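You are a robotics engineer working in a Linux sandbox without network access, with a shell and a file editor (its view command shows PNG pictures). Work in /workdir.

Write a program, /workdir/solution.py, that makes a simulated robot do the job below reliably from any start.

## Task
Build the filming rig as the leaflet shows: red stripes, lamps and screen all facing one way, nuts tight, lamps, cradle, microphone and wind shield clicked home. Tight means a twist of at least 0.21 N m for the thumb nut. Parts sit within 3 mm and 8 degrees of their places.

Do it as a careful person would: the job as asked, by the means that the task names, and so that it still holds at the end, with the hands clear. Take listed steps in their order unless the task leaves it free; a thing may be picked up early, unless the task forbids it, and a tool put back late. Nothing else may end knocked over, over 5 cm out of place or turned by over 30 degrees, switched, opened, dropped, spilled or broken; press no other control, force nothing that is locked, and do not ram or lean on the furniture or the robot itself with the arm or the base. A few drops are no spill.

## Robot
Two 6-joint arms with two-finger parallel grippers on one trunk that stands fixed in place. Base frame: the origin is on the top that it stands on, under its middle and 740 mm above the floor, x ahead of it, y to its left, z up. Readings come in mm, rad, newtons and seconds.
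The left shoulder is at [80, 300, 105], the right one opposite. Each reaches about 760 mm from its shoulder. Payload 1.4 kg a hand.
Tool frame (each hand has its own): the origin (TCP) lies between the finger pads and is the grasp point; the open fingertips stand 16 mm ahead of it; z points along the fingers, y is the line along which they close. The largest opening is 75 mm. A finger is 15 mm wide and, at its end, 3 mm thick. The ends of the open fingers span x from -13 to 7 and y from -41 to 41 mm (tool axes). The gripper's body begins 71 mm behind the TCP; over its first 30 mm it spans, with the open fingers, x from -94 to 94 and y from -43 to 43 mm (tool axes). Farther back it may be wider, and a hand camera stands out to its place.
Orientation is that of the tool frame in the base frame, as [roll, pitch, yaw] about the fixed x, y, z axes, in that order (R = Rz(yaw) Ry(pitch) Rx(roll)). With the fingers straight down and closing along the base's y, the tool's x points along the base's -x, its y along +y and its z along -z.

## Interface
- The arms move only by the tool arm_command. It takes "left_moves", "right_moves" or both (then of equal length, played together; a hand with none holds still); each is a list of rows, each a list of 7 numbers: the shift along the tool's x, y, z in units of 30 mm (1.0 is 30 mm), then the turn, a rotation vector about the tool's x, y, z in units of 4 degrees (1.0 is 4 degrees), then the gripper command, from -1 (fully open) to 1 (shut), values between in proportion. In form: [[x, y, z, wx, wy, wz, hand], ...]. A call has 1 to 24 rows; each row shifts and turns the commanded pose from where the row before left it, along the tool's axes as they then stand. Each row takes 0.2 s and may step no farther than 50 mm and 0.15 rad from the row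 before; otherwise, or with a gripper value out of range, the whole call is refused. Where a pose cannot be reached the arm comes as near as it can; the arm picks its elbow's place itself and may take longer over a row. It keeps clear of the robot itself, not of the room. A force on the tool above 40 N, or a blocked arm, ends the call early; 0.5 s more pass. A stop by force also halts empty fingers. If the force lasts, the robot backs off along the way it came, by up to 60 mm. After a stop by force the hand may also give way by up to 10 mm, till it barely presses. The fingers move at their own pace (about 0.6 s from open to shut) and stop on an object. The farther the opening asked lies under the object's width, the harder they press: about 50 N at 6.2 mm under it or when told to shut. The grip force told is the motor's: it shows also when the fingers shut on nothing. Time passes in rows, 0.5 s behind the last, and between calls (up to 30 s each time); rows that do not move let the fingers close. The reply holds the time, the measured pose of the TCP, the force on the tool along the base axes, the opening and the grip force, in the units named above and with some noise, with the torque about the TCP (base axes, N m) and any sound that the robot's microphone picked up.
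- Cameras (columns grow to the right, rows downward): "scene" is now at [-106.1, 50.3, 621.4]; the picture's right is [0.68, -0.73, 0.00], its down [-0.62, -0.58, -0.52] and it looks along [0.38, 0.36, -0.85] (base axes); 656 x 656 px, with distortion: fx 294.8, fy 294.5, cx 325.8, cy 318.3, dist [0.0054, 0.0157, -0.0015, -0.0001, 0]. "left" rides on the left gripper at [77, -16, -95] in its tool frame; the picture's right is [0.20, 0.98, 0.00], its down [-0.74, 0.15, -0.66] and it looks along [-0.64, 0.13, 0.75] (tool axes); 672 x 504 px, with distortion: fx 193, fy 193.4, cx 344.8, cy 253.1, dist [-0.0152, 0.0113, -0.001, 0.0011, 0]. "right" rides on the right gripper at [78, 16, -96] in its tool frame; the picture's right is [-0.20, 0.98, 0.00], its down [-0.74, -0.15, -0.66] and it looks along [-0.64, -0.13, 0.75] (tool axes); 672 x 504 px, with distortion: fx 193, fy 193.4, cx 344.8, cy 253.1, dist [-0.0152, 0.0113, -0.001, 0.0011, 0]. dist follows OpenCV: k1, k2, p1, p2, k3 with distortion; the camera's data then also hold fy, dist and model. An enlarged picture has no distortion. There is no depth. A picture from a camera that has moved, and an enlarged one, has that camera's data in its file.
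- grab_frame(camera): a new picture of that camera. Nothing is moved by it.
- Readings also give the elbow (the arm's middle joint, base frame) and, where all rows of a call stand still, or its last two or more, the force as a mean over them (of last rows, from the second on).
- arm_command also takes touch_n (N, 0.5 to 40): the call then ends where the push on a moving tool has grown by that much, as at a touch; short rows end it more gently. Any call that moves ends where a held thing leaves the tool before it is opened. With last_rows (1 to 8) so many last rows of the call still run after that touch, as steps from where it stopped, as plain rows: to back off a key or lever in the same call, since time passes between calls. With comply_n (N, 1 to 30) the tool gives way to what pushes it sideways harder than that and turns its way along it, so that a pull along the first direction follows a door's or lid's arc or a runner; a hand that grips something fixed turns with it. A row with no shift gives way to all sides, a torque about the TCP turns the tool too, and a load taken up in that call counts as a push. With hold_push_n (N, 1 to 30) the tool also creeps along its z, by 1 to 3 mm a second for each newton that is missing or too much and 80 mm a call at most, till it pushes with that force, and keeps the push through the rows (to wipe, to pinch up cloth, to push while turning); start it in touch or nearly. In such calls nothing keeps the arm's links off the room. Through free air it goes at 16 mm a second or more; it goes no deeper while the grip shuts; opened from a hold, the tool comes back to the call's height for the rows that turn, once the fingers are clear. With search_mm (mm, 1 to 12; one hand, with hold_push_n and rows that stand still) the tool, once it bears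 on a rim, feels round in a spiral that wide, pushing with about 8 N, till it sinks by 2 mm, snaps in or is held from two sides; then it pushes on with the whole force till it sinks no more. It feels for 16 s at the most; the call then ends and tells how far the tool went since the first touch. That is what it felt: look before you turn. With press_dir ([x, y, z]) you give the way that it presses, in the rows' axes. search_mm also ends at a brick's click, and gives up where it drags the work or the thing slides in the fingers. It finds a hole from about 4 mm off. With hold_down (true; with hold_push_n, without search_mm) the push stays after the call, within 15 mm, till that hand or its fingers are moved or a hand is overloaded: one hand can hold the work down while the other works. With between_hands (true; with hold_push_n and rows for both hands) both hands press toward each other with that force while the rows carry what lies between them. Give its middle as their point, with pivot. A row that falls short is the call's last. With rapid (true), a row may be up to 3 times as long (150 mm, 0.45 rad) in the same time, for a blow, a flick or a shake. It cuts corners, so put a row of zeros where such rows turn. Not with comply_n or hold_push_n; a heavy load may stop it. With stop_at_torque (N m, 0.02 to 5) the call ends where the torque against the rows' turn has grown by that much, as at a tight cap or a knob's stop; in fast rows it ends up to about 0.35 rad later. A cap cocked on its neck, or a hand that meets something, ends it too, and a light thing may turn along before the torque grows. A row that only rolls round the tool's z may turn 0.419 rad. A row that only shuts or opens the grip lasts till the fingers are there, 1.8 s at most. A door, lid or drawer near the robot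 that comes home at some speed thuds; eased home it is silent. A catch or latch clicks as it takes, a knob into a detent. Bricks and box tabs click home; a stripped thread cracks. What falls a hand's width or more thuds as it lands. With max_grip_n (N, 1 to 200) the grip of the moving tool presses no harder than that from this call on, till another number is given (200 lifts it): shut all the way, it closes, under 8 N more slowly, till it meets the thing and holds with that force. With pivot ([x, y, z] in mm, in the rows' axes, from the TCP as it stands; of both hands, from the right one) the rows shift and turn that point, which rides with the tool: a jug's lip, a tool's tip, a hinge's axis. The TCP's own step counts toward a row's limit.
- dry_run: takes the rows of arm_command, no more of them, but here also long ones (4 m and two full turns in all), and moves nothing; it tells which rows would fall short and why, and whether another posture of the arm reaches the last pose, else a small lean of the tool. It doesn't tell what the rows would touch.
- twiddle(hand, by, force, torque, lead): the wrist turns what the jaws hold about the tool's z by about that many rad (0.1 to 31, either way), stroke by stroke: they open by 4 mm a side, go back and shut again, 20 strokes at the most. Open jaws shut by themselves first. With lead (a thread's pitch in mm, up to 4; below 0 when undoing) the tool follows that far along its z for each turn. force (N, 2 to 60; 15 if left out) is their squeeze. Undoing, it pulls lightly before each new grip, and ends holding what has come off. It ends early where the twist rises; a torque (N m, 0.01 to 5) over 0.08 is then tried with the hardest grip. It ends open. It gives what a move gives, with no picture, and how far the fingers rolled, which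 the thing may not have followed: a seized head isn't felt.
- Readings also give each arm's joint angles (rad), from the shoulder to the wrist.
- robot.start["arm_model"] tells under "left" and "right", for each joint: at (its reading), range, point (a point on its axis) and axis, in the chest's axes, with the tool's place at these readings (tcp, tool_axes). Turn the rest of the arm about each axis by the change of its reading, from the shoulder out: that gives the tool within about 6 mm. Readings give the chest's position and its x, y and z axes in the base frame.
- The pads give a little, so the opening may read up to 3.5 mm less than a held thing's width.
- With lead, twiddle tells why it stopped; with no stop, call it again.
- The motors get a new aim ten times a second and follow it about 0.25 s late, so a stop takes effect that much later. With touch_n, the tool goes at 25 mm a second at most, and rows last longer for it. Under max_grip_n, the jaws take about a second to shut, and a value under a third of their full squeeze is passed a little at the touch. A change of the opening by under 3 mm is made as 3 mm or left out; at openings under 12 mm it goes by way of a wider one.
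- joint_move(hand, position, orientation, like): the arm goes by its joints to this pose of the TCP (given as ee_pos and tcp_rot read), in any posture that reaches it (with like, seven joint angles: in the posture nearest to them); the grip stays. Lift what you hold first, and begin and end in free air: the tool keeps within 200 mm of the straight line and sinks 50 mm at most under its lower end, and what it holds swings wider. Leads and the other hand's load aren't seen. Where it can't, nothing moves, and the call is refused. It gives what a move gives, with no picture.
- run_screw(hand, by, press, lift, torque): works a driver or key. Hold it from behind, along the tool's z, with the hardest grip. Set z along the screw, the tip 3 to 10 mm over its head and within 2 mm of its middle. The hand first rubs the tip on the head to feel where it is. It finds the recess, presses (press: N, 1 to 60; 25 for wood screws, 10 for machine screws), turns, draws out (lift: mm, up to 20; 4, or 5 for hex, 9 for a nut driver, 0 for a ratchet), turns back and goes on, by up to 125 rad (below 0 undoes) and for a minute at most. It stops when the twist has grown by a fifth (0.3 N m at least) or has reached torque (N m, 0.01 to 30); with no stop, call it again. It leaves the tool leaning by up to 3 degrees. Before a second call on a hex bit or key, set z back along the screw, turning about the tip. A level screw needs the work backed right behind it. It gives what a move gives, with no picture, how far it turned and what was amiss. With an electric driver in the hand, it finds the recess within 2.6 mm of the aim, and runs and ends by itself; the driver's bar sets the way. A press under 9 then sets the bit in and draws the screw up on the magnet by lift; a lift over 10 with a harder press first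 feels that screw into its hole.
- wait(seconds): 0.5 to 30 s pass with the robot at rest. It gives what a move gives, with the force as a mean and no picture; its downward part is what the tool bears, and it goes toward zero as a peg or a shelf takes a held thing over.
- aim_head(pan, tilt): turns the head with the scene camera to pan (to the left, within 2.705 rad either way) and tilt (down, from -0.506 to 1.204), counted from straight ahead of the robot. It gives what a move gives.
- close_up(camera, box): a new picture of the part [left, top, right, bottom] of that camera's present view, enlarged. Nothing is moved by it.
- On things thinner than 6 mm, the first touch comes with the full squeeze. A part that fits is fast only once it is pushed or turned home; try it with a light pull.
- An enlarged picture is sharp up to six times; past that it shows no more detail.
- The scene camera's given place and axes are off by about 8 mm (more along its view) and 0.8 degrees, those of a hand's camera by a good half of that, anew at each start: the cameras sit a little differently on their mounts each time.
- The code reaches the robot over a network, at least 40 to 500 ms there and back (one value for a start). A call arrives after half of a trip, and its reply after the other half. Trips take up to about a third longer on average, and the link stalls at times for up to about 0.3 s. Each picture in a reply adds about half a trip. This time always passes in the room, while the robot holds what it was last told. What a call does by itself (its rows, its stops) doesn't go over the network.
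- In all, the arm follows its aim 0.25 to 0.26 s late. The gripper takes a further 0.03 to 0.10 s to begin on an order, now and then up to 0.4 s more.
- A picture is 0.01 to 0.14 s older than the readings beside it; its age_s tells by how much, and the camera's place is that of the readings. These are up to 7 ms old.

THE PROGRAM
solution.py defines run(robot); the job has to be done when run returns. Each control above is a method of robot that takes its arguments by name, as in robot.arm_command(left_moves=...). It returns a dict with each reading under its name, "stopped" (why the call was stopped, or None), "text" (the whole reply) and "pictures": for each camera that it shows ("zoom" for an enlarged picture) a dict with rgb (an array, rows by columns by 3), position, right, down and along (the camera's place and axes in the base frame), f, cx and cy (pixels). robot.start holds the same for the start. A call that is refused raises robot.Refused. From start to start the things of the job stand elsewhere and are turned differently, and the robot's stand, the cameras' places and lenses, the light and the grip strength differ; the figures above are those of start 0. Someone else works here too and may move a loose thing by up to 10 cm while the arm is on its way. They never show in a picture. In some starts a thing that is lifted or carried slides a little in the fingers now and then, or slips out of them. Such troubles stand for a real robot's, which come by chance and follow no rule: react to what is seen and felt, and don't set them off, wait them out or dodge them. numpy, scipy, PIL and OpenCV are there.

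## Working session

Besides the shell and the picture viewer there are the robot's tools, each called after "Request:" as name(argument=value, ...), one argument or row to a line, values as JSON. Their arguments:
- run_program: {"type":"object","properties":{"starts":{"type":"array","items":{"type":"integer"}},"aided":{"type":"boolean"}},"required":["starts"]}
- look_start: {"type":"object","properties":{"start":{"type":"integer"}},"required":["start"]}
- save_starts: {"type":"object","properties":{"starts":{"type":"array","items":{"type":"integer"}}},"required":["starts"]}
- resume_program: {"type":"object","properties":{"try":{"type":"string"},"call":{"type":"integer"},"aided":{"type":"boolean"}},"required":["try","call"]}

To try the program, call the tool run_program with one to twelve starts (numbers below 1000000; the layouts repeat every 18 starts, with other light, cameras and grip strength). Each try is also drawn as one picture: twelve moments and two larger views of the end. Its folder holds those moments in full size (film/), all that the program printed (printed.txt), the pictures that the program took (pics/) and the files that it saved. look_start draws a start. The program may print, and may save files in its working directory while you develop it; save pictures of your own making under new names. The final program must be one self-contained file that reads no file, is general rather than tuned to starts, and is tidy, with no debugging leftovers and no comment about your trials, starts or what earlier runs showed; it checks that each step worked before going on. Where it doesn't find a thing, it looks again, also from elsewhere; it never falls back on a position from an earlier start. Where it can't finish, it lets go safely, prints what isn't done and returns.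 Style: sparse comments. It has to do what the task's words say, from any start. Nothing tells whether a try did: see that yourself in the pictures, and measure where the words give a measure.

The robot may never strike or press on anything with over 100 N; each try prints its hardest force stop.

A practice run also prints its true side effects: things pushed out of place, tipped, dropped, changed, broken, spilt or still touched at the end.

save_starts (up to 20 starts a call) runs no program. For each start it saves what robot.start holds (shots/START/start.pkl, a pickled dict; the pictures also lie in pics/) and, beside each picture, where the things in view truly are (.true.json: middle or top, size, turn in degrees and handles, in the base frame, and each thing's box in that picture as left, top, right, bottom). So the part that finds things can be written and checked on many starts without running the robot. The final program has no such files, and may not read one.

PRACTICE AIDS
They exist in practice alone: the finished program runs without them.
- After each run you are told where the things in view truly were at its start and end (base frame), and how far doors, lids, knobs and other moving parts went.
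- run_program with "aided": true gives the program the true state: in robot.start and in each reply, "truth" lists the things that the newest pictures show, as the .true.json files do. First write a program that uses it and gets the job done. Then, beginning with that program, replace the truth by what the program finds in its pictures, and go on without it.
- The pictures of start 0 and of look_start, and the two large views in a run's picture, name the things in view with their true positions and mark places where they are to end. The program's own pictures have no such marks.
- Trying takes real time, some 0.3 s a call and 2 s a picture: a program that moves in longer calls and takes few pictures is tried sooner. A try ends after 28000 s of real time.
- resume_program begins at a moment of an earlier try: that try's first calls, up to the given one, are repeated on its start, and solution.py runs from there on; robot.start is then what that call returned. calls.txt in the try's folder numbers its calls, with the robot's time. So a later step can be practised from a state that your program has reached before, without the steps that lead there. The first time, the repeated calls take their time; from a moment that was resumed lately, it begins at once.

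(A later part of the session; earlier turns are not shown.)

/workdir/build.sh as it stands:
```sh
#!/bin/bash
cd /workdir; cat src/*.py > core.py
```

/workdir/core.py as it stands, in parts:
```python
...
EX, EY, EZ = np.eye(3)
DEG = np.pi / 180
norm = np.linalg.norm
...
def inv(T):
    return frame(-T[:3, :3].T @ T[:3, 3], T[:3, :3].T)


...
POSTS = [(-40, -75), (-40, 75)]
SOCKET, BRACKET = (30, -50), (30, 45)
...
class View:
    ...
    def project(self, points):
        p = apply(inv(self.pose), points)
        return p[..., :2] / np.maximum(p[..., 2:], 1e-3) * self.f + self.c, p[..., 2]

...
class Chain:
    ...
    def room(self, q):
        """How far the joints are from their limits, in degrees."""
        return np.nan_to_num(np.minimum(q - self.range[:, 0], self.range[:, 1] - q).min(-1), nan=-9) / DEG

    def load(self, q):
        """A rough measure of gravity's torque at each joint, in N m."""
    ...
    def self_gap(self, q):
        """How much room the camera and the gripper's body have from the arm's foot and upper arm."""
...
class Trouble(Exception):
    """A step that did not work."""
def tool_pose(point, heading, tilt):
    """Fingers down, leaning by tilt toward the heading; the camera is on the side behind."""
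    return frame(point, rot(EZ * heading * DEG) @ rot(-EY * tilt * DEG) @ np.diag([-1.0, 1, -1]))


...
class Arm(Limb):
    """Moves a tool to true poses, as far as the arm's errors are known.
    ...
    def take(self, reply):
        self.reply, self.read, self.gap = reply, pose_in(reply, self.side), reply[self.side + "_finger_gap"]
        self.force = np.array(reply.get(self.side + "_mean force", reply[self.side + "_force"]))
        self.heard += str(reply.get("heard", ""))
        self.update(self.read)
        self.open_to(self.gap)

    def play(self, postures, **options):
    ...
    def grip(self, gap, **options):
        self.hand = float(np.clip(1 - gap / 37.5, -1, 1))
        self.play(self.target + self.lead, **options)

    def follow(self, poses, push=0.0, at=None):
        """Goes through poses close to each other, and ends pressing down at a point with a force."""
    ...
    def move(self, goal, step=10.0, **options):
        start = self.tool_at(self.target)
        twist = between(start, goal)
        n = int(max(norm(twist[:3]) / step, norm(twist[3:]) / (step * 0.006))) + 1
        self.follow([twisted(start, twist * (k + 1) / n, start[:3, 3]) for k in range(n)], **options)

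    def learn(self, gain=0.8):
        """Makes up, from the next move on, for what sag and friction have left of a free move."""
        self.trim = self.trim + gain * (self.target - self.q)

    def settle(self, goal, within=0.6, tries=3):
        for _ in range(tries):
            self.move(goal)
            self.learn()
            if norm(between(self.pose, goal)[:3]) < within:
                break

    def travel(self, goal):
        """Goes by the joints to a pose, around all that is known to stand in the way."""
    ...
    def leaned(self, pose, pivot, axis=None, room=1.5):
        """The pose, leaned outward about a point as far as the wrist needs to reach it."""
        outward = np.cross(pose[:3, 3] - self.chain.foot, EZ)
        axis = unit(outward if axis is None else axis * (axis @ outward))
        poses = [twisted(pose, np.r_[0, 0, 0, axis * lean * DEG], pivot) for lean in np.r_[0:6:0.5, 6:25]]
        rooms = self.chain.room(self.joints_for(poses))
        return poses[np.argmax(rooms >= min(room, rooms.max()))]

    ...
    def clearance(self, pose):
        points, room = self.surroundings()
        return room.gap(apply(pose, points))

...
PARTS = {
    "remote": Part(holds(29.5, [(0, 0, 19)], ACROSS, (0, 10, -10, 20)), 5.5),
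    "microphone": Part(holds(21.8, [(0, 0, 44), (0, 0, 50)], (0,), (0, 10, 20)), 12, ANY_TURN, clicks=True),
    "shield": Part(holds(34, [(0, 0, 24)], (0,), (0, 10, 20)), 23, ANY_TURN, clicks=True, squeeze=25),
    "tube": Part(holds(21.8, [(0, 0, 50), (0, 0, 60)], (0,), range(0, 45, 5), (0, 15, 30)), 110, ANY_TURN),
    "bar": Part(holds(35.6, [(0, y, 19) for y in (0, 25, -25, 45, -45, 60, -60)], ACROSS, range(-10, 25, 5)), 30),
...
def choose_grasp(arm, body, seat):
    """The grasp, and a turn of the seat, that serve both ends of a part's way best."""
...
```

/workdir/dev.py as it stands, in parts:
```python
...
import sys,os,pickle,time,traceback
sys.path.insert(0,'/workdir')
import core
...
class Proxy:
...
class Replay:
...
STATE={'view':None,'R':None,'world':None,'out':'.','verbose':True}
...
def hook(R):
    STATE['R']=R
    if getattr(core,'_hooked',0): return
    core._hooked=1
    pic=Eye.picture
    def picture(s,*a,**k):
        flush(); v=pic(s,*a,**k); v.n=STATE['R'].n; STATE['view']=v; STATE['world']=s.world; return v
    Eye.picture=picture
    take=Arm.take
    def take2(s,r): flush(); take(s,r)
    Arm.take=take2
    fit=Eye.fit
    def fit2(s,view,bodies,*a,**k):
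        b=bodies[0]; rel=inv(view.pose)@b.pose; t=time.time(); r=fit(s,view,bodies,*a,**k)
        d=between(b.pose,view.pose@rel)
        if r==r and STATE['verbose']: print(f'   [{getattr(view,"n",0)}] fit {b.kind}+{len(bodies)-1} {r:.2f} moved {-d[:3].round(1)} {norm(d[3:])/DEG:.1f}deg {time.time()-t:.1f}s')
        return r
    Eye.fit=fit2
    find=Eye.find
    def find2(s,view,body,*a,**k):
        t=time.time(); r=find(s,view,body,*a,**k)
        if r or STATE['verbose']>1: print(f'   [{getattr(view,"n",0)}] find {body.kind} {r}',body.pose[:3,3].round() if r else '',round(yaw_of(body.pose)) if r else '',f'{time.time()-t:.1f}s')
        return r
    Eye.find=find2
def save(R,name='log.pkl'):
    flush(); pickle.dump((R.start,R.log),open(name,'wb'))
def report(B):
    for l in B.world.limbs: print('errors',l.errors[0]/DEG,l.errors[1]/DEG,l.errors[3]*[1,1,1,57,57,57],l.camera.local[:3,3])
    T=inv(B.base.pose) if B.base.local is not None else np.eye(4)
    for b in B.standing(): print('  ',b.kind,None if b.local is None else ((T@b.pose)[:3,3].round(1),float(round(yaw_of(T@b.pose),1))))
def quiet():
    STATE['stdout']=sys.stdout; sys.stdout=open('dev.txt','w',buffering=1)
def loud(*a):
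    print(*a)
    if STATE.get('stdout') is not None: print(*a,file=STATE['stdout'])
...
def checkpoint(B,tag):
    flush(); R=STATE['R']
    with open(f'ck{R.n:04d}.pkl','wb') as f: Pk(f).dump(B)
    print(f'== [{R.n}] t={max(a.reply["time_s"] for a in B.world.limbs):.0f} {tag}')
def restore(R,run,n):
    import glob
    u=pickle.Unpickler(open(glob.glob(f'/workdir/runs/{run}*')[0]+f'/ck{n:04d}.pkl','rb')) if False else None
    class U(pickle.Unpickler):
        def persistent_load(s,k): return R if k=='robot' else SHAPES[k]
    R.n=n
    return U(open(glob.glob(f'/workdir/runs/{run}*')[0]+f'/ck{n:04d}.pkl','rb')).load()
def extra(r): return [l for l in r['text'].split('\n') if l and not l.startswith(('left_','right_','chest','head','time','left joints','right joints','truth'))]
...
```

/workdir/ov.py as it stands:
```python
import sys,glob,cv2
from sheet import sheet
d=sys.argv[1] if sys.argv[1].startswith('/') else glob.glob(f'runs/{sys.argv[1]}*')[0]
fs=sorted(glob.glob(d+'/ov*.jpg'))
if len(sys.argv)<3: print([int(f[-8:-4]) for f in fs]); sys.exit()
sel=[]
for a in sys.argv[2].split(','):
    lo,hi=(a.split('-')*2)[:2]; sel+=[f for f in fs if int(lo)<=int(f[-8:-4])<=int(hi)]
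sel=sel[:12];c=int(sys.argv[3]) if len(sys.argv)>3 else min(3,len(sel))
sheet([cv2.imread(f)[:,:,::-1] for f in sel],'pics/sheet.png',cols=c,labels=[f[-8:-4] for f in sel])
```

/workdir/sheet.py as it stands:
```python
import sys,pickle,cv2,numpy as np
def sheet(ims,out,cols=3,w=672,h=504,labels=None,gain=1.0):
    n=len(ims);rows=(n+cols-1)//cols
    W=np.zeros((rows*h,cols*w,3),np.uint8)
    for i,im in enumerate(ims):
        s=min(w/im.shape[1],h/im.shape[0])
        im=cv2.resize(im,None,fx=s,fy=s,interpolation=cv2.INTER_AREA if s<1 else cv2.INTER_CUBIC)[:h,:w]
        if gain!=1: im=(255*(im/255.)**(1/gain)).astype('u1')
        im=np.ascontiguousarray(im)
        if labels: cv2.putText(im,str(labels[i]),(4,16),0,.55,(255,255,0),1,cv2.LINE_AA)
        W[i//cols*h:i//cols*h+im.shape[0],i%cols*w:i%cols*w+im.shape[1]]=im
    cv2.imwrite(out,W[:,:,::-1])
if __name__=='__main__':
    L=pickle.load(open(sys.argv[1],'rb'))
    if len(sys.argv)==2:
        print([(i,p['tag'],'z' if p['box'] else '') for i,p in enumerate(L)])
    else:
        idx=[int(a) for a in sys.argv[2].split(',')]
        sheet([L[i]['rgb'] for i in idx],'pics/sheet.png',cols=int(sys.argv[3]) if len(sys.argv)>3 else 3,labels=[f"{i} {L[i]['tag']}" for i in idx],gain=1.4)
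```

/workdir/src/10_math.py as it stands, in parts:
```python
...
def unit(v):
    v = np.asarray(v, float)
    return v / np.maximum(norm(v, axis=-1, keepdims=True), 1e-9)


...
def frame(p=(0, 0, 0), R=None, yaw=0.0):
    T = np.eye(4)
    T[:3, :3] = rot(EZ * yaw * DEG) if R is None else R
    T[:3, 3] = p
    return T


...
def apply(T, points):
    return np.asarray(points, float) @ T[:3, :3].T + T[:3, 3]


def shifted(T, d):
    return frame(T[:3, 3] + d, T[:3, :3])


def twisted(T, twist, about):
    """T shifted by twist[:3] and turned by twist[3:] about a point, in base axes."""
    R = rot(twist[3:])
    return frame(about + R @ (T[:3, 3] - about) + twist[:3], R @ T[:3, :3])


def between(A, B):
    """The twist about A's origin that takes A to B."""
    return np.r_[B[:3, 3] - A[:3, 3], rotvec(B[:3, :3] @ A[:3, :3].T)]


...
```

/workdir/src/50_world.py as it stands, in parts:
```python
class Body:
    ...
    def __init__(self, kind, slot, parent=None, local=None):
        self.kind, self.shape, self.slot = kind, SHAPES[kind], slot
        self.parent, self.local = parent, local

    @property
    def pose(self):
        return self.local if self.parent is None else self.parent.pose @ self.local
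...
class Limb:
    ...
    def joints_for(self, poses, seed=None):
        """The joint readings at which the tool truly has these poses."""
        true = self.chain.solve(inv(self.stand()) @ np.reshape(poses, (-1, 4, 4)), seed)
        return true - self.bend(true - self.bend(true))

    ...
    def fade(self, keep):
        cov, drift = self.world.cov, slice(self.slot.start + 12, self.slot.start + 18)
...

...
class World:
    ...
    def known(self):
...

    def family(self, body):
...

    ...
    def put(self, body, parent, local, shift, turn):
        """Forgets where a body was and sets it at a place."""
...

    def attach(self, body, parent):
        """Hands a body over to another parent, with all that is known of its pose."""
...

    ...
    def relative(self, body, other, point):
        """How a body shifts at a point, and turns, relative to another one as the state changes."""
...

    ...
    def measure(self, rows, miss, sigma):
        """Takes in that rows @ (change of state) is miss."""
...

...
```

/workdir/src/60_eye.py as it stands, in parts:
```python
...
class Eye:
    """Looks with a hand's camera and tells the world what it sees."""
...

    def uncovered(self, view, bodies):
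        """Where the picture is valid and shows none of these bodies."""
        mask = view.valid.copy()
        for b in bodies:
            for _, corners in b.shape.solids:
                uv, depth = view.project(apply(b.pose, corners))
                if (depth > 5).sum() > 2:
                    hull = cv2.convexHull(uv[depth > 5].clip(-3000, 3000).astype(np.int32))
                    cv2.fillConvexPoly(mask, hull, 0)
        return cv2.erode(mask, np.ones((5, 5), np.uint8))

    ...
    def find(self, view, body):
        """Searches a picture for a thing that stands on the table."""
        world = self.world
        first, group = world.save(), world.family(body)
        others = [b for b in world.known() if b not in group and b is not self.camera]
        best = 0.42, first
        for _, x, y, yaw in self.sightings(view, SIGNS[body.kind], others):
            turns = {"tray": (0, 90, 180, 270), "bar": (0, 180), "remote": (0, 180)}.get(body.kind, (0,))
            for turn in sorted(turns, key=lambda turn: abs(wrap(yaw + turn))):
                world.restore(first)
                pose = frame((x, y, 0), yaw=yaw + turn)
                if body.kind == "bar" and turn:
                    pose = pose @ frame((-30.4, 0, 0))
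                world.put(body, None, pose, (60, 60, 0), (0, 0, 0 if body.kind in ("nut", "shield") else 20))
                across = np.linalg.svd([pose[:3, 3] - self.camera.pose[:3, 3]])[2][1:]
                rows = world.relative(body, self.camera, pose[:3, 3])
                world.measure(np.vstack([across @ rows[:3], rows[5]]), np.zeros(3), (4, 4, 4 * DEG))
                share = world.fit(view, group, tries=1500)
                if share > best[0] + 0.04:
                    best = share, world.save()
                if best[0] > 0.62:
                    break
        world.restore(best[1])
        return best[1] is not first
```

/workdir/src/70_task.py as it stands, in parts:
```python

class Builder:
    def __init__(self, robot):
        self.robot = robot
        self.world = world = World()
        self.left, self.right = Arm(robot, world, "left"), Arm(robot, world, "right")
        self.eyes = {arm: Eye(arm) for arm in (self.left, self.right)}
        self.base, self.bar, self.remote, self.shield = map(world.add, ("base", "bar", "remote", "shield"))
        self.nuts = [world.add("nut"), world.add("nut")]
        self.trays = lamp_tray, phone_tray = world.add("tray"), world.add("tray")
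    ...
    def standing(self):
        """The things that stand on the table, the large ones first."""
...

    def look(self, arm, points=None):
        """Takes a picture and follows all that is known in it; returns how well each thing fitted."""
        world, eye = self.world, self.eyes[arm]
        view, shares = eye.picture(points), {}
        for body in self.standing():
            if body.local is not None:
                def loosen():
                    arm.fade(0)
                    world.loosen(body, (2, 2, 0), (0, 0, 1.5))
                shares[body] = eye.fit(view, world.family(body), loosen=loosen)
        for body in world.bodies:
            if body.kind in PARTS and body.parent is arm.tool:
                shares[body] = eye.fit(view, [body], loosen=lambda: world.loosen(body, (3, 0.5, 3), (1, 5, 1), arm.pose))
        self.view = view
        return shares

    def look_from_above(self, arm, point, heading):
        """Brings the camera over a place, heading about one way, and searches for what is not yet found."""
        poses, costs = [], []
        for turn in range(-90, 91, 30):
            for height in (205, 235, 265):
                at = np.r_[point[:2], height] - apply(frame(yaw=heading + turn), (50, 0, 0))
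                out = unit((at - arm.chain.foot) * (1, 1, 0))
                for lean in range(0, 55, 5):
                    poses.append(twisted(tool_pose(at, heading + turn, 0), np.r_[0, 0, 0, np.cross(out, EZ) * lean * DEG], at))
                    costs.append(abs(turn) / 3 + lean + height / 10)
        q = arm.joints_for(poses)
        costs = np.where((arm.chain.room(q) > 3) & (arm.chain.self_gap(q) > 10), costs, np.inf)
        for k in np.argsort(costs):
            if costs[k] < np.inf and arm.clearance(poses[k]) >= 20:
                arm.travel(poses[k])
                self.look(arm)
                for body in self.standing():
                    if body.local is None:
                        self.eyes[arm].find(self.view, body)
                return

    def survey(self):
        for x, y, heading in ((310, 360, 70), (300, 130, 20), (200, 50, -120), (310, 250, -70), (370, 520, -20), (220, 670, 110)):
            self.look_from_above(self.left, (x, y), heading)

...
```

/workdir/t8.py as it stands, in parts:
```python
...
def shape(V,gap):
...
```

```bash
cd /workdir && python3 - <<'E'
p='src/70_task.py'; s=open(p).read()
a=s.index('    def look(self')
s=s[:a]+'''    def look(self, arm, points=None):
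        """Takes a picture and follows all that is known in it."""
        world, eye = self.world, self.eyes[arm]
        self.view = view = eye.picture(points)
        for body in self.standing():
            if body.local is not None:
                def loosen():
                    arm.fade(0)
                    world.loosen(body, (2, 2, 0), (0, 0, 1.5))
                body.share = eye.fit(view, world.family(body), loosen=loosen)
                if body.share > 0.55:
                    body.misses = 0
                elif body.share < 0.35 and eye.in_plain_view(view, body):
                    body.misses += 1
        for body in world.bodies:
            if body.kind in PARTS and body.parent is arm.tool:
                body.share = eye.fit(view, [body], loosen=lambda: world.loosen(body, (3, 0.5, 3), (1, 5, 1), arm.pose))

    def look_from_above(self, arm, point, heading):
        """Brings the camera over a place, heading about one way, and searches for what is not yet found."""
        poses, costs = [], []
        for turn in range(-90, 91, 30):
            for height in (205, 235, 265):
                at = np.r_[point[:2], height] - apply(frame(yaw=heading + turn), (50, 0, 0))
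                out = unit((at - arm.chain.foot) * (1, 1, 0))
                for lean in range(0, 55, 5):
                    poses.append(twisted(tool_pose(at, heading + turn, 0), np.r_[0, 0, 0, np.cross(out, EZ) * lean * DEG], at))
                    costs.append(abs(turn) / 3 + lean + height / 10)
        q = arm.joints_for(poses)
        costs = np.where((arm.chain.room(q) > 3) & (arm.chain.self_gap(q) > 10), costs, np.inf)
        for k in np.argsort(costs):
            if costs[k] < np.inf and arm.clearance(poses[k]) >= 20:
                arm.travel(poses[k])
                self.look(arm)
                for body in self.standing():
                    if (body.local is None or body.misses) and self.eyes[arm].find(self.view, body):
                        body.misses = 0
                return

    def survey(self):
        for x, y, heading in ((310, 360, 70), (300, 130, 20), (200, 50, -120), (310, 250, -70), (370, 520, -20), (220, 670, 110)):
            self.look_from_above(self.left, (x, y), heading)

    def close_look(self, arm, body, down=0):
        corners = apply(body.pose, body.shape.corners)
        corners = np.vstack([corners, corners - down * EZ])
        self.look(arm, np.vstack([corners + 14 * way for way in (EX, -EX, EY, -EY)]))

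    def pick(self, arm, body, grasp):
        part = PARTS[body.kind]

        def goal(height):
            return shifted(body.pose @ grasp.pose, height * EZ)

        clear = body.shape.corners[:, 2].max() - grasp.pose[2, 3] + 18
        arm.hand = 1 - min(75, grasp.width + 16) / 37.5
        arm.travel(goal(clear + 12))
        self.look(arm)
        arm.move(goal(clear + 3))
        arm.learn()
        self.close_look(arm, body)
        arm.move(goal(4))
        arm.learn()
        self.close_look(arm, body)
        arm.settle(goal(0), within=1, tries=2)
        arm.grip(0, max_grip_n=part.squeeze)
        if abs(arm.gap + 1.2 - grasp.width) > 3:
            raise Trouble(f"the fingers missed the {body.kind}")
        rise = 8 + (20 - body.pose[2, 3] if body.parent else 17)
        self.take_hold(arm, body, grasp)
        arm.move(shifted(arm.pose, rise * EZ), step=5)
        self.look(arm)

    def take_hold(self, arm, body, grasp):
        """The pads centre the part between them and set it square."""
        world = self.world
        world.attach(body, arm.tool)
        world.loosen(body, (0.3, 3, 0.3), (4, 0.7, 4), arm.pose)
        R = arm.pose[:3, :3]
        miss = between(body.pose @ grasp.pose, arm.pose)
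        rows = world.relative(body, arm.tool, arm.pose[:3, 3])
        ways = np.array([np.r_[R[:, 1], 0, 0, 0], np.r_[0, 0, 0, R[:, 0]], np.r_[0, 0, 0, R[:, 2]]])
        world.measure(ways @ rows, ways @ miss, (0.2, 0.4 * DEG, 0.4 * DEG))

    def enter(self, arm, seat):
        """Lines a held part up over its seat and lowers it till it has entered."""
        body, part = seat.body, PARTS[seat.body.kind]
        top = part.entry + part.rim
        arm.travel(seat.goal(arm, top + 14))
        self.look(arm)
        for attempt in range(5):
            for height in (top + 7, top + 4):
                arm.move(seat.goal(arm, height))
                arm.learn()
                self.close_look(arm, body, height - part.entry + 5)
            for _ in range(4):
                arm.move(seat.goal(arm, top + 2))
                arm.learn()
                if norm(seat.offset()[:2]) < 0.7:
                    break
            depth = max(part.entry - 6, -2)
            arm.move(seat.goal(arm, depth), step=2)
            if seat.offset()[2] > part.entry - 2.5:
                turn = np.arange(1, 25) * np.pi / 4 + attempt
                radius = np.r_[np.linspace(0.5, 2.5 + attempt / 2, 21), 2, 1, 0]
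                arm.follow([seat.goal(arm, part.entry - 4, (r * np.cos(a), r * np.sin(a))) for r, a in zip(radius, turn)])
                arm.move(seat.goal(arm, depth), step=2)
            if seat.offset()[2] < part.entry - 2.5:
                return
        raise Trouble(f"the {body.kind} does not go in")

    def push_home(self, arm, seat, drop):
        part = PARTS[seat.body.kind]
        arm.heard = ""
        arm.move(seat.goal(arm, drop), step=4)
        for force in () if drop else (12, 19, 25, 30, 34) if part.clicks else (4,):
            arm.move(seat.goal(arm, max(0, seat.offset()[2] - 2)), push=force, at=seat.pose[:3, 3])
            if arm.heard:
                break
        arm.move(seat.goal(arm, seat.offset()[2]))

    def let_go(self, arm, seat, grasp):
        body = seat.body
        clear = body.shape.corners[:, 2].max() - grasp.pose[2, 3] + 26 - grasp.drop
        self.world.put(body, seat.parent, seat.local, (0.3, 0.3, 0.5), 0.7)
        arm.grip(grasp.width + 10)
        arm.move(arm.leaned(shifted(arm.pose, clear * EZ), arm.pose[:3, 3] + clear * EZ), step=6)
        self.look(arm)

    def steps(self):
        base, bar, pairs = self.base, self.bar, list(zip(self.lamps, self.batteries, self.filters))
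        yield Seat(self.remote, base, (*BRACKET, 12))
        yield Seat(self.microphone, base, (*SOCKET, 14))
        yield Seat(self.shield, self.microphone, (0, 0, 58))
        yield from (Seat(tube, base, (*post, 12)) for tube, post in zip(self.tubes, POSTS))
        yield Seat(bar, base, (-40, 0, 92))
        yield from (Seat(nut, base, (*post, 106)) for nut, post in zip(self.nuts, POSTS))
        yield Seat(self.cradle, bar, (0, 0, 2))
        yield from (Seat(lamp, bar, (0, y, 2)) for lamp, y in zip(self.lamps, (-135, 135)))
        yield from (Seat(battery, lamp, (-16.5, 0, 25)) for lamp, battery, _ in pairs)
        yield from (Seat(filter_, lamp, (12.4, 0, 25)) for lamp, _, filter_ in pairs)
        yield Seat(self.phone, self.cradle, (0, 0, 40))

    def install(self, seat):
        arm = self.left
        grasp, turn = choose_grasp(arm, seat.body, seat.pose)
        seat.local = seat.local @ frame(yaw=turn)
        self.pick(arm, seat.body, grasp)
        self.enter(arm, seat)
        self.push_home(arm, seat, grasp.drop)
        self.let_go(arm, seat, grasp)


def run(robot):
    Builder(robot).survey()
'''
s=s.replace('''class Builder:''','''class Seat:
    """Where a part is to end, on the thing that takes it."""

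    def __init__(self, body, parent, place):
        self.body, self.parent, self.local = body, parent, frame(place)

    @property
    def pose(self):
        return self.parent.pose @ self.local

    def offset(self):
        """How far the part is off to the side where it enters, and how high it is."""
        T, entry = inv(self.pose) @ self.body.pose, PARTS[self.body.kind].entry
        return np.r_[apply(T, EZ * max(0, entry - T[2, 3]))[:2], T[2, 3]]

    def goal(self, arm, height, aside=(0, 0)):
        """The tool's pose that holds the part at a height over the seat."""
        pose = self.pose @ frame((*aside, height)) @ inv(self.body.local)
        mouth = apply(self.pose, (*aside, max(height, PARTS[self.body.kind].entry)))
        return arm.leaned(pose, mouth, self.pose[:3, 1] if self.body.kind in ("bar", "phone") else None)


class Builder:''',1)
open(p,'w').write(s)
p='src/50_world.py'; s=open(p).read()
s=s.replace("        self.parent, self.local = parent, local\n\n    @property\n    def pose","        self.parent, self.local, self.share, self.misses = parent, local, np.nan, 0\n\n    @property\n    def pose")
open(p,'w').write(s)
p='src/60_eye.py'; s=open(p).read()
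s=s.replace("    def uncovered(self",'''    def in_plain_view(self, view, body):
        uv, depth = view.project(apply(body.pose, body.shape.skin))
        others = [b for b in self.world.known() if b not in self.world.family(body) and b is not self.camera]
        free = self.uncovered(view, others)[tuple(uv.clip(0, view.size - 1).astype(int).T[::-1])]
        return np.mean((free > 0) & (depth > 25) & (depth < 350)) > 0.5

    def uncovered(self''')
s=s.replace("best = 0.42, first","best = 0.46, first")
open(p,'w').write(s)
E
./build.sh
python3 - <<'E'
p='/workdir/dev.py'; s=open(p).read()
s=s.replace("    fit=Eye.fit\n","""    play=Arm.play
    def play2(s,*a,**k):
        try: play(s,*a,**k)
        finally:
            seat=STATE.get('seat'); who='/'.join(f.name for f in traceback.extract_stack()[-4:-1])
            held=seat is not None and seat.body.parent is s.tool and norm(seat.offset())<130
            print(f'  [{STATE["R"].n}] t{s.reply["time_s"]:.0f} {who} at',s.pose[:3,3].round(),'F',s.force.round(),'gap',s.gap,*(('OFF',seat.offset().round(1),(between(seat.pose,seat.body.pose)[3:]/DEG).round(1)) if held else ()),*extra(s.reply))
    Arm.play=play2
    fit=Eye.fit
""",1)
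s=s.replace("if r==r and STATE['verbose']: print","seat=STATE.get('seat')\n        if r==r and (STATE['verbose']>1 or r<.45 or seat is not None and b in (seat.body.root,seat.body,seat.parent.root)): print")
open(p,'w').write(s)
E
cat > solution.py <<'E'
import sys; sys.path.insert(0,'/workdir')
from dev import *
def run(robot):
    quiet(); R=Proxy(robot); hook(R); t=time.time()
    try:
        B=Builder(R); B.survey(); report(B); checkpoint(B,'survey'); a=B.left
        for i,seat in enumerate(B.steps()):
            STATE['seat']=seat
            if seat.body.kind=='nut':
                try: grasp,turn=choose_grasp(a,seat.body,seat.pose)
                except Trouble as e: print(e); continue
                seat.local=seat.local@frame(yaw=turn); B.pick(a,seat.body,grasp); a.travel(seat.goal(a,30)); B.look(a); checkpoint(B,'nut held'); break
            B.install(seat); checkpoint(B,f'{i} {seat.body.kind} done')
    except Exception: loud(traceback.format_exc())
    save(R); loud('real',time.time()-t,R.times)
E
```

```text
(no output)
```

Request:
run_program(
  starts=[0,2,4],
  aided=true,
)

```text
start 0: the program ran to its end; ended at 151 s after 88 calls; force stops 0; side effects: rig shield is still touched; picture: runs/014_start0/film.png
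truly, at the start (base frame, mm): rig base middle [240.0, 400.0, 61.0], turned 90.0 degrees; cross bar middle [395.0, 383.0, 7.0], turned 87.0 degrees; spacer tube middle [272.0, 727.0, 44.0], turned 98.0 degrees; battery pack middle [195.0, 55.0, 31.0], turned 82.0 degrees; warm filter middle [245.0, 48.0, 35.0], turned 82.0 degrees; spacer tube middle [263.0, 788.0, 44.0], turned 98.0 degrees; battery pack middle [209.0, 150.0, 31.0], turned 82.0 degrees; warm filter middle [258.0, 143.0, 35.0], turned 82.0 degrees; smartphone middle [158.0, 710.0, 40.0], turned 98.0 degrees; shutter remote middle [393.0, 79.0, 9.0], turned 61.0 degrees; thumb nut middle [447.0, 617.0, 8.0], turned 83.0 degrees; video lamp middle [132.0, 64.0, 44.0], turned 82.0 degrees; thumb nut middle [398.0, 697.0, 8.0], turned 105.0 degrees; video lamp middle [146.0, 159.0, 44.0], turned 82.0 degrees; phone cradle middle [213.0, 718.0, 45.0], turned 98.0 degrees; stick microphone middle [281.0, 665.0, 49.0], turned 98.0 degrees
truly, at the end (base frame, mm): rig base middle [240.0, 400.0, 61.0], turned 90.0 degrees; cross bar middle [395.0, 383.0, 7.0], turned 87.0 degrees; spacer tube middle [272.0, 727.0, 44.0], turned 98.0 degrees; battery pack middle [195.0, 55.0, 31.0], turned 82.0 degrees; warm filter middle [245.0, 48.0, 35.0], turned 82.0 degrees; spacer tube middle [263.0, 788.0, 44.0], turned 98.0 degrees; battery pack middle [209.0, 150.0, 31.0], turned 82.0 degrees; warm filter middle [258.0, 143.0, 35.0], turned 82.0 degrees; smartphone middle [158.0, 710.0, 40.0], turned 98.0 degrees; shutter remote middle [270.0, 445.0, 21.0], turned 90.0 degrees; thumb nut middle [447.0, 617.0, 8.0], turned 83.0 degrees; video lamp middle [132.0, 64.0, 44.0], turned 82.0 degrees; thumb nut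 middle [398.0, 697.0, 8.0], turned 105.0 degrees; video lamp middle [146.0, 159.0, 44.0], turned 82.0 degrees; phone cradle middle [213.0, 718.0, 45.0], turned 98.0 degrees; stick microphone middle [270.0, 350.0, 55.0], turned 75.0 degrees
Traceback (most recent call last):
  File "solution.py", line 13, in run
    B.install(seat); checkpoint(B,f'{i} {seat.body.kind} done')
    ~~~~~~~~~^^^^^^
  File "/workdir/core.py", line 1405, in install
    self.pick(arm, seat.body, grasp)
    ~~~~~~~~~^^^^^^^^^^^^^^^^^^^^^^^
  File "/workdir/core.py", line 1325, in pick
    raise Trouble(f"the fingers missed the {body.kind}")
core.Trouble: the fingers missed the shield

real 215.35661792755127 {'arm_command': array([ 61.  , 146.52]), 'grab_frame': array([15.  , 23.95]), 'close_up': array([12.  , 15.78])}

start 2: the program ran to its end; ended at 157 s after 82 calls; force stops 0; side effects: rig shield is still touched; picture: runs/014_start2/film.png
truly, at the start (base frame, mm): rig base middle [240.0, 300.0, 61.0], turned 90.0 degrees; cross bar middle [406.0, 304.0, 7.0], turned 95.0 degrees; spacer tube middle [263.0, 601.0, 44.0], turned 98.0 degrees; battery pack middle [195.0, -82.0, 31.0], turned 93.0 degrees; warm filter middle [245.0, -79.0, 35.0], turned 93.0 degrees; spacer tube middle [255.0, 662.0, 44.0], turned 98.0 degrees; battery pack middle [190.0, 14.0, 31.0], turned 93.0 degrees; warm filter middle [240.0, 17.0, 35.0], turned 93.0 degrees; smartphone middle [149.0, 585.0, 40.0], turned 98.0 degrees; shutter remote middle [408.0, 3.0, 9.0], turned 126.0 degrees; thumb nut middle [412.0, 511.0, 8.0], turned 68.0 degrees; video lamp middle [132.0, -85.0, 44.0], turned 93.0 degrees; thumb nut middle [393.0, 589.0, 8.0], turned 110.0 degrees; video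 lamp middle [126.0, 11.0, 44.0], turned 93.0 degrees; phone cradle middle [204.0, 593.0, 45.0], turned 98.0 degrees; stick microphone middle [272.0, 539.0, 49.0], turned 98.0 degrees
truly, at the end (base frame, mm): rig base middle [240.0, 300.0, 61.0], turned 90.0 degrees; cross bar middle [406.0, 304.0, 7.0], turned 95.0 degrees; spacer tube middle [263.0, 601.0, 44.0], turned 98.0 degrees; battery pack middle [195.0, -82.0, 31.0], turned 93.0 degrees; warm filter middle [245.0, -79.0, 35.0], turned 93.0 degrees; spacer tube middle [255.0, 662.0, 44.0], turned 98.0 degrees; battery pack middle [190.0, 14.0, 31.0], turned 93.0 degrees; warm filter middle [240.0, 17.0, 35.0], turned 93.0 degrees; smartphone middle [149.0, 585.0, 40.0], turned 98.0 degrees; thumb nut middle [412.0, 511.0, 8.0], turned 68.0 degrees; video lamp middle [132.0, -85.0, 44.0], turned 93.0 degrees; thumb nut middle [393.0, 589.0, 8.0], turned 110.0 degrees; video lamp middle [126.0, 11.0, 44.0], turned 93.0 degrees; phone cradle middle [204.0, 593.0, 45.0], turned 98.0 degrees; stick microphone middle [270.0, 250.0, 55.0], turned 59.0 degrees; wind shield middle [393.0, 79.0, 20.0], turned 107.0 degrees
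Traceback (most recent call last):
  File "solution.py", line 13, in run
    B.install(seat); checkpoint(B,f'{i} {seat.body.kind} done')
    ~~~~~~~~~^^^^^^
  File "/workdir/core.py", line 1405, in install
    self.pick(arm, seat.body, grasp)
    ~~~~~~~~~^^^^^^^^^^^^^^^^^^^^^^^
  File "/workdir/core.py", line 1325, in pick
    raise Trouble(f"the fingers missed the {body.kind}")
core.Trouble: the fingers missed the shield

real 228.3455502986908 {'arm_command': array([ 57.  , 148.28]), 'grab_frame': array([15.  , 22.92]), 'close_up': array([10.  , 12.94])}

start 4: the program ran to its end; ended at 139 s after 78 calls; force stops 0; side effects: rig shield is still touched; picture: runs/014_start4/film.png
truly, at the start (base frame, mm): rig base middle [240.0, 350.0, 61.0], turned 90.0 degrees; cross bar middle [363.0, 356.0, 7.0], turned 93.0 degrees; spacer tube middle [238.0, 681.0, 44.0], turned 92.0 degrees; battery pack middle [205.0, -23.0, 31.0], turned 90.0 degrees; warm filter middle [255.0, -23.0, 35.0], turned 90.0 degrees; spacer tube middle [235.0, 743.0, 44.0], turned 92.0 degrees; battery pack middle [205.0, 73.0, 31.0], turned 90.0 degrees; warm filter middle [255.0, 73.0, 35.0], turned 90.0 degrees; smartphone middle [123.0, 677.0, 40.0], turned 92.0 degrees; shutter remote middle [437.0, 62.0, 9.0], turned 70.0 degrees; thumb nut middle [345.0, 557.0, 8.0], turned 108.0 degrees; video lamp middle [141.0, -22.0, 44.0], turned 90.0 degrees; thumb nut middle [363.0, 637.0, 8.0], turned 112.0 degrees; video lamp middle [141.0, 74.0, 44.0], turned 90.0 degrees; phone cradle middle [178.0, 679.0, 45.0], turned 92.0 degrees; stick microphone middle [240.0, 619.0, 49.0], turned 92.0 degrees
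truly, at the end (base frame, mm): rig base middle [240.0, 350.0, 61.0], turned 90.0 degrees; cross bar middle [363.0, 356.0, 7.0], turned 93.0 degrees; spacer tube middle [238.0, 681.0, 44.0], turned 92.0 degrees; battery pack middle [205.0, -23.0, 31.0], turned 90.0 degrees; warm filter middle [255.0, -23.0, 35.0], turned 90.0 degrees; spacer tube middle [235.0, 743.0, 44.0], turned 92.0 degrees; battery pack middle [205.0, 73.0, 31.0], turned 90.0 degrees; warm filter middle [255.0, 73.0, 35.0], turned 90.0 degrees; smartphone middle [123.0, 677.0, 40.0], turned 92.0 degrees; thumb nut middle [345.0, 557.0, 8.0], turned 108.0 degrees; video lamp middle [141.0, -22.0, 44.0], turned 90.0 degrees; thumb nut middle [363.0, 637.0, 8.0], turned 112.0 degrees; video lamp middle [141.0, 74.0, 44.0], turned 90.0 degrees; phone cradle middle [178.0, 679.0, 45.0], turned 92.0 degrees; stick microphone middle [270.0, 300.0, 55.0], turned 105.0 degrees; wind shield middle [358.0, 134.0, 21.0], turned 76.0 degrees
Traceback (most recent call last):
  File "solution.py", line 13, in run
    B.install(seat); checkpoint(B,f'{i} {seat.body.kind} done')
    ~~~~~~~~~^^^^^^
  File "/workdir/core.py", line 1405, in install
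    self.pick(arm, seat.body, grasp)
    ~~~~~~~~~^^^^^^^^^^^^^^^^^^^^^^^
  File "/workdir/core.py", line 1325, in pick
    raise Trouble(f"the fingers missed the {body.kind}")
core.Trouble: the fingers missed the shield

real 209.3351686000824 {'arm_command': array([ 53.  , 140.49]), 'grab_frame': array([15.  , 23.83]), 'close_up': array([10.  , 12.14])}
```

```bash
cd /workdir && sed -n '/== .*survey/,$p' runs/014_start4/dev.txt | cut -c1-170 | head -110; for s in 0 2; do grep -B1 -A1 "^Traceback" runs/014_start$s/dev.txt | head -1; grep -c "enter/follow" runs/014_start$s/dev.txt; done; python3 ov.py 014_start4 70-78 3
```

```text
== [14] t=46 survey
  [16] t54 install/pick/travel at [446.  66.  51.] F [-0.  1.  0.] gap 46.0
   [17] fit base+0 0.73 moved [0.3 0.2 1.3] 0.4deg 0.2s
   [17] fit remote+0 0.77 moved [ 0.8 -0.4  0.2] 0.3deg 0.1s
  [18] t56 pick/move/follow at [447.  63.  42.] F [0. 0. 0.] gap 46.0
   [19] fit remote+0 0.68 moved [ 0.7 -3.1  0.2] 0.4deg 0.1s
  [20] t58 pick/move/follow at [445.  63.  23.] F [-0.  1. -0.] gap 46.0
   [21] fit remote+0 0.66 moved [-0.3 -0.3  0. ] 0.0deg 0.1s
  [22] t59 settle/move/follow at [447.  63.  18.] F [ 1.  0. -0.] gap 46.0
  [23] t60 settle/move/follow at [444.  63.  16.] F [ 1. -0.  0.] gap 46.0
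  [24] t62 install/pick/grip at [445.  63.  17.] F [-0.  0.  0.] gap 29.2
  [25] t63 pick/move/follow at [444.  63.  37.] F [-1.  0. -1.] gap 29.2
   [26] fit base+0 0.67 moved [0.5 0.5 0.7] 0.2deg 0.2s
   [26] fit bar+0 0.41 moved [-2.  -0.9  0.9] 1.3deg 0.1s
   [26] fit remote+0 0.80 moved [ 0.4  1.1 -0.4] 0.3deg 0.1s
  [27] t69 install/enter/travel at [279. 393.  47.] F [0. 0. 0.] gap 29.2 OFF [-1.1 -1.5 17.8] [-0.3  0.4 -0. ]
   [28] fit base+0 0.76 moved [-1.7  0.5 -0.5] 0.3deg 0.2s
   [28] fit remote+0 0.87 moved [-0.   0.1 -0.1] 0.1deg 0.0s
  [29] t71 enter/move/follow at [280. 394.  43.] F [ 0. -1.  1.] gap 29.2 OFF [ 0.5 -0.1 13.9] [-0.4 -0.  -0.1]
   [30] fit base+0 0.71 moved [ 0.6  0.4 -0.1] 0.1deg 0.1s
   [30] fit remote+0 0.78 moved [-0.2  0.1 -0.1] 1.5deg 0.1s
  [31] t72 enter/move/follow at [278. 394.  37.] F [ 1. -0. -1.] gap 29.2 OFF [-2.  -0.1  8.1] [-0.3  0.   0.1]
   [32] fit base+0 0.70 moved [ 0.3  0.1 -0.3] 0.2deg 0.1s
   [32] fit remote+0 0.78 moved [ 0. -0.  0.] 0.0deg 0.1s
  [33] t74 enter/move/follow at [280. 393.  37.] F [-4. -0. -1.] gap 29.2 OFF [-0.2 -0.7  7.6] [ 0.2 -0.   0.1]
  [34] t76 enter/move/follow at [281. 394.  36.] F [-1.  1.  5.] gap 29.2 OFF [ 1.1 -0.1  6.2] [ 0.3 -0.2  0. ]
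  [35] t81 install/enter/follow at [280. 395.  31.] F [-1. -1. -1.] gap 29.2 OFF [-0.2  1.   1.2] [ 0.2 -0.   0.1]
  [36] t82 enter/move/follow at [281. 394.  30.] F [-0. -0.  1.] gap 29.2 OFF [0.6 0.4 1.2] [ 0.3 -0.  -0.1]
  [37] t83 push_home/move/follow at [281. 394.  31.] F [ 0. -0.  2.] gap 29.2 OFF [0.5 0.5 1.3] [ 0.3 -0.   0. ]
  [38] t84 push_home/move/follow at [280. 395.  30.] F [1. 1. 7.] gap 29.2 OFF [0.3 0.8 0.9] [ 0.4  0.1 -0.1]
  [39] t85 push_home/move/follow at [281. 394.  31.] F [-1. -0.  0.] gap 29.2 OFF [ 0.5 -0.   1.3] [ 0.2 -0.  -0.1]
  [40] t86 install/let_go/grip at [281. 394.  31.] F [-1. -0.  0.] gap 39.3
  [41] t88 let_go/move/follow at [281. 394.  53.] F [0. 0. 0.] gap 39.3
   [42] fit base+1 0.76 moved [ 0.2 -0.5 -0.6] 0.3deg 0.2s
== [42] t=88 0 remote done
  [43] t90 install/pick/travel at [281. 393. 100.] F [-1. -0. -1.] gap 39.3
  [44] t95 install/pick/travel at [251. 619. 118.] F [-1. -0. -1.] gap 39.3
   [45] fit base+1 0.69 moved [ 0.4 -1.4  0.2] 0.2deg 0.2s
   [45] fit tray+5 0.82 moved [-0.4  0.7  0.8] 0.1deg 0.3s
  [46] t97 pick/move/follow at [250. 619. 110.] F [-0. -0.  1.] gap 39.3
   [47] fit tray+5 0.82 moved [ 0.8  0.5 -0.1] 0.1deg 0.2s
  [48] t100 pick/move/follow at [250. 620.  57.] F [-0. -0. -0.] gap 39.3
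   [49] fit tray+5 0.79 moved [-0.4  0.1  1. ] 0.2deg 0.2s
  [50] t101 settle/move/follow at [249. 621.  52.] F [ 2.  0. -0.] gap 39.3
  [51] t102 settle/move/follow at [250. 620.  51.] F [-0. -0.  0.] gap 39.3
  [52] t103 install/pick/grip at [250. 620.  51.] F [0. 1. 0.] gap 20.5
  [53] t104 pick/move/follow at [249. 619.  64.] F [ 0.  0. -0.] gap 20.5
   [54] fit base+1 0.63 moved [-0.3 -1.4  0.1] 0.2deg 0.2s
   [54] fit microphone+0 0.74 moved [-0.3  0.1  0.1] 0.4deg 0.1s
  [55] t110 install/enter/travel at [279. 301.  85.] F [0. 1. 0.] gap 20.5 OFF [-0.6 -0.2 28.3] [-0.2 -0.3 -0.3]
   [56] fit base+1 0.68 moved [ 2.1 -0.7 -0.2] 0.4deg 0.3s
   [56] fit microphone+0 0.72 moved [0.3 0.  0.1] 0.4deg 0.1s
  [57] t112 enter/move/follow at [279. 300.  77.] F [1. 1. 1.] gap 20.5 OFF [-0.  -0.4 20.3] [-0.1 -0.3 -0.4]
   [58] fit base+1 0.70 moved [-0.3  0.2 -0.6] 0.2deg 0.2s
   [58] fit microphone+0 0.83 moved [-0.1  0.2  1.1] 0.8deg 0.1s
  [59] t114 enter/move/follow at [279. 300.  70.] F [-1. -0.  0.] gap 20.5 OFF [-1.7  0.3 15. ] [0.1 0.3 0.1]
   [60] fit base+1 0.66 moved [-0.2  0.2 -0.2] 0.1deg 0.2s
   [60] fit microphone+0 0.81 moved [ 0.   0.  -0.1] 0.1deg 0.1s
  [61] t116 enter/move/follow at [281. 300.  69.] F [3. 1. 0.] gap 20.5 OFF [ 0.4 -0.3 13.8] [0.2 0.1 0.3]
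  [62] t117 enter/move/follow at [280. 300.  62.] F [-0.  1.  1.] gap 20.5 OFF [ 0.4 -0.6  6.8] [-0.1 -0.3 -0.3]
  [63] t118 push_home/move/follow at [280. 301.  58.] F [-0.  0.  2.] gap 20.5 OFF [0.5 0.1 2.6] [-0.1 -0.2 -0.2]
  [64] t119 push_home/move/follow at [281. 301.  57.] F [-1.  0. 14.] gap 20.5 OFF [0.7 0.1 2. ] [-0.1 -0.2 -0.2]
   [65] SOUND heard snap
  [65] t120 push_home/move/follow at [280. 301.  56.] F [-1. -0. 20.] gap 20.5 OFF [0.3 0.6 0.8] [-0.1 -0.1 -0.1] heard: snap
  [66] t122 push_home/move/follow at [280. 301.  57.] F [ 0. -0.  0.] gap 20.5 OFF [-0.1  0.4  2. ] [-0.1 -0.1 -0.2]
  [67] t123 install/let_go/grip at [280. 301.  57.] F [-1.  0. -0.] gap 31.6
  [68] t126 let_go/move/follow at [282. 301. 116.] F [-0.  0. -2.] gap 31.6
   [69] fit base+2 0.69 moved [-1.  -0.1  0. ] 0.2deg 0.3s
== [69] t=126 1 microphone done
  [70] t131 install/pick/travel at [370. 132.  71.] F [ 3. -2. -0.] gap 49.7
   [71] fit base+2 0.80 moved [ 2.  -0.8 -1.6] 0.4deg 0.1s
   [71] fit shield+0 0.63 moved [-0.9  3.2 -0. ] 0.4deg 0.1s
  [72] t132 pick/move/follow at [371. 131.  64.] F [ 1. -1.  1.] gap 49.7
   [73] fit shield+0 0.21 moved [-0. -0.  0.] 0.0deg 0.1s
  [74] t134 pick/move/follow at [373. 130.  28.] F [-2.  1.  1.] gap 49.7
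   [75] fit shield+0 0.17 moved [-0. -0. -0.] 0.0deg 0.1s
  [76] t136 settle/move/follow at [372. 131.  23.] F [-1.  1. -0.] gap 49.7
  [77] t136 settle/move/follow at [373. 131.  23.] F [-1.  0. -0.] gap 49.7
  [78] t139 install/pick/grip at [374. 131.  23.] F [-0.  0.  0.] gap 21.4
Traceback (most recent call last):
  File "solution.py", line 13, in run
    B.install(seat); checkpoint(B,f'{i} {seat.body.kind} done')
    ~~~~~~~~~^^^^^^
  File "/workdir/core.py", line 1405, in install
    self.pick(arm, seat.body, grasp)
    ~~~~~~~~~^^^^^^^^^^^^^^^^^^^^^^^
  File "/workdir/core.py", line 1325, in pick
    raise Trouble(f"the fingers missed the {body.kind}")
core.Trouble: the fingers missed the shield

real 209.3351686000824 {'arm_command': array([ 53.  , 140.49]), 'grab_frame': array([15.  , 23.83]), 'close_up': array([10.  , 12.14])}
  [88] t150 install/pick/grip at [380. 170.  22.] F [0. 0. 1.] gap 21.1
1
  [82] t157 install/pick/grip at [370.  73.  24.] F [ 0. -0.  0.] gap 22.1
0
```

View /workdir/pics/sheet.png

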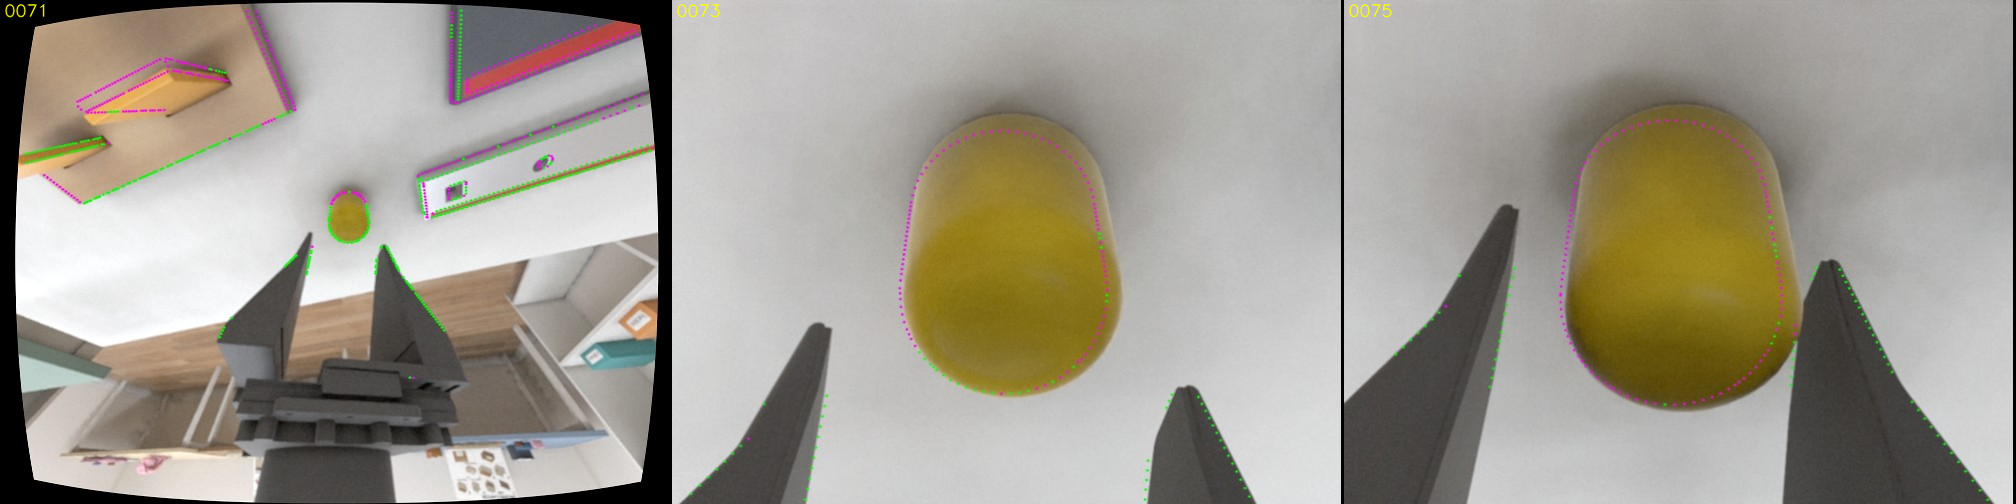

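```bash
cd /workdir && cat >> dev.py <<'E'
def offline(run,n):
    """Builder from checkpoint n with a replay of the later calls."""
    import glob
    d=glob.glob(f'/workdir/runs/{run}*')[0]; rp=Replay(d+'/log.pkl'); R=Proxy(rp)
    first=int(open(d+'/first.txt').read()) if os.path.exists(d+'/first.txt') else 0
    os.makedirs('/tmp/ov',exist_ok=True); STATE['out']='/tmp/ov'; hook(R)
    B=restore(R,run,n); rp.i=n-first
    return B,R
def feed(B,R,upto,look=None):
    """Feeds logged replies to the world without planning; look(view) is called for each picture."""
    rp=R._r
    while R.n<upto and rp.i<len(rp.rec):
        k,kw,r=rp.rec[rp.i]; a=B.right if ('right_moves' in kw or kw.get('camera')=='right' or kw.get('hand')=='right') else B.left
        if k in('grab_frame','close_up'):
            (look or B.look)(a,None if k=='grab_frame' else np.zeros((1,3)))
        else: a.take(getattr(R,k)(**kw))
E
cat > /tmp/sh.py <<'E'
import sys;sys.path.insert(0,'/workdir')
from dev import *
from scipy.optimize import least_squares
STATE['verbose']=0
import json
print([t for t in json.load(open('/workdir/shots/4/pics/000_scene.true.json'))['things'] if 'shield' in t['name']],[t for t in json.load(open('/workdir/shots/4/pics/000_left.true.json'))['things'] if 'shield' in t['name']])
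data=[]
for run,n,end in (('014_start4',69,75),('014_start0',None,85),('014_start2',None,79)):
    import glob
    n=n or int(sorted(glob.glob(f'/workdir/runs/{run}/ck*'))[-1][-8:-4])
    B,R=offline(run,n); sh=B.shield; p0=sh.pose[:3,3].copy(); sh.local=None; views=[]
    def look(a,p):
        B.look(a,p); v=B.view; rgb=v.rgb; l=np.log(rgb+.03); y=(l[...,1]-l[...,2]>0.22)&(l[...,0]-l[...,1]<.35)
        uv=v.project(p0+(0,0,20))[0].astype(int); nlab,lab=cv2.connectedComponents(np.uint8(y)); m=np.uint8(lab==lab[uv[1],uv[0]])
        c=max(cv2.findContours(m,cv2.RETR_EXTERNAL,cv2.CHAIN_APPROX_NONE)[0],key=len)[:,0].astype(float)
        h=cv2.convexHull(c.astype('f4'))[:,0]; h=h+0.5*unit(h-h.mean(0))
        views.append((v.pose.copy(),v.f,v.c,h))
    feed(B,R,end,look); data.append((p0,views))
def prof(R,H,rt,rb):
    a=np.linspace(0,np.pi/2,12)
    return [(R-rb+rb*np.sin(t),rb-rb*np.cos(t)) for t in a]+[(R-rt+rt*np.cos(t),H-rt+rt*np.sin(t)) for t in a]
def res(x):
    a=np.arange(72)*np.pi/36; P=np.array([(r*c,r*s,z) for r,z in prof(*x[:4]) for c,s in zip(np.cos(a),np.sin(a))]); out=[]
    for k,(p0,views) in enumerate(data):
        for T,f,c,h in views:
            p=apply(inv(T),P+p0+np.r_[x[4+3*k:7+3*k]]); uv=p[:,:2]/p[:,2:]*f+c; th=np.arange(36)*np.pi/18; D=np.c_[np.cos(th),np.sin(th)]
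            out.append(((uv@D.T).max(0)-(h@D.T).max(0))*p[:,2].mean()/f[0])
        out.append([x[6+3*k]*1.0])
    return np.concatenate(out)
r=least_squares(res,[17,40,10,2]+[0]*9,loss='soft_l1',f_scale=.3);print(r.x,r.fun.std())
E
python3 /tmp/sh.py
```

```text
[] []
[16.49 41.08  5.5   4.21 -5.08  5.18 -0.6  -6.01  3.51  0.12 -5.03  4.68  0.16] 0.4254180389585862
```

```bash
cd /workdir && python3 - <<'E'
import pickle,cv2,numpy as np,json,glob
from sheet import sheet
ims=[]
s,l=pickle.load(open('runs/012_start2/log.pkl','rb'))
im=l[93][2]['pictures']['left']['rgb']; ims.append(cv2.resize(im[270:350,170:260],None,fx=6,fy=6,interpolation=cv2.INTER_CUBIC))
for f in glob.glob('shots/*/pics/*.true.json'):
    for t in json.load(open(f))['things']:
        if 'shield' in t['name']: print(f,t); break
    else: continue
    break
A=cv2.imread('pics/leafA.png')[:,:,::-1]; k=A.shape[1]/2000
ims.append(cv2.resize(A[int(205*k):int(300*k),int(1340*k):int(1440*k)],(540,513),interpolation=cv2.INTER_CUBIC))
ims.append(cv2.resize(A[int(350*k):int(560*k),int(1110*k):int(1320*k)],(540,540),interpolation=cv2.INTER_CUBIC))
sheet(ims,'pics/sheet.png',cols=3)
E
```

```text
(no output)
```

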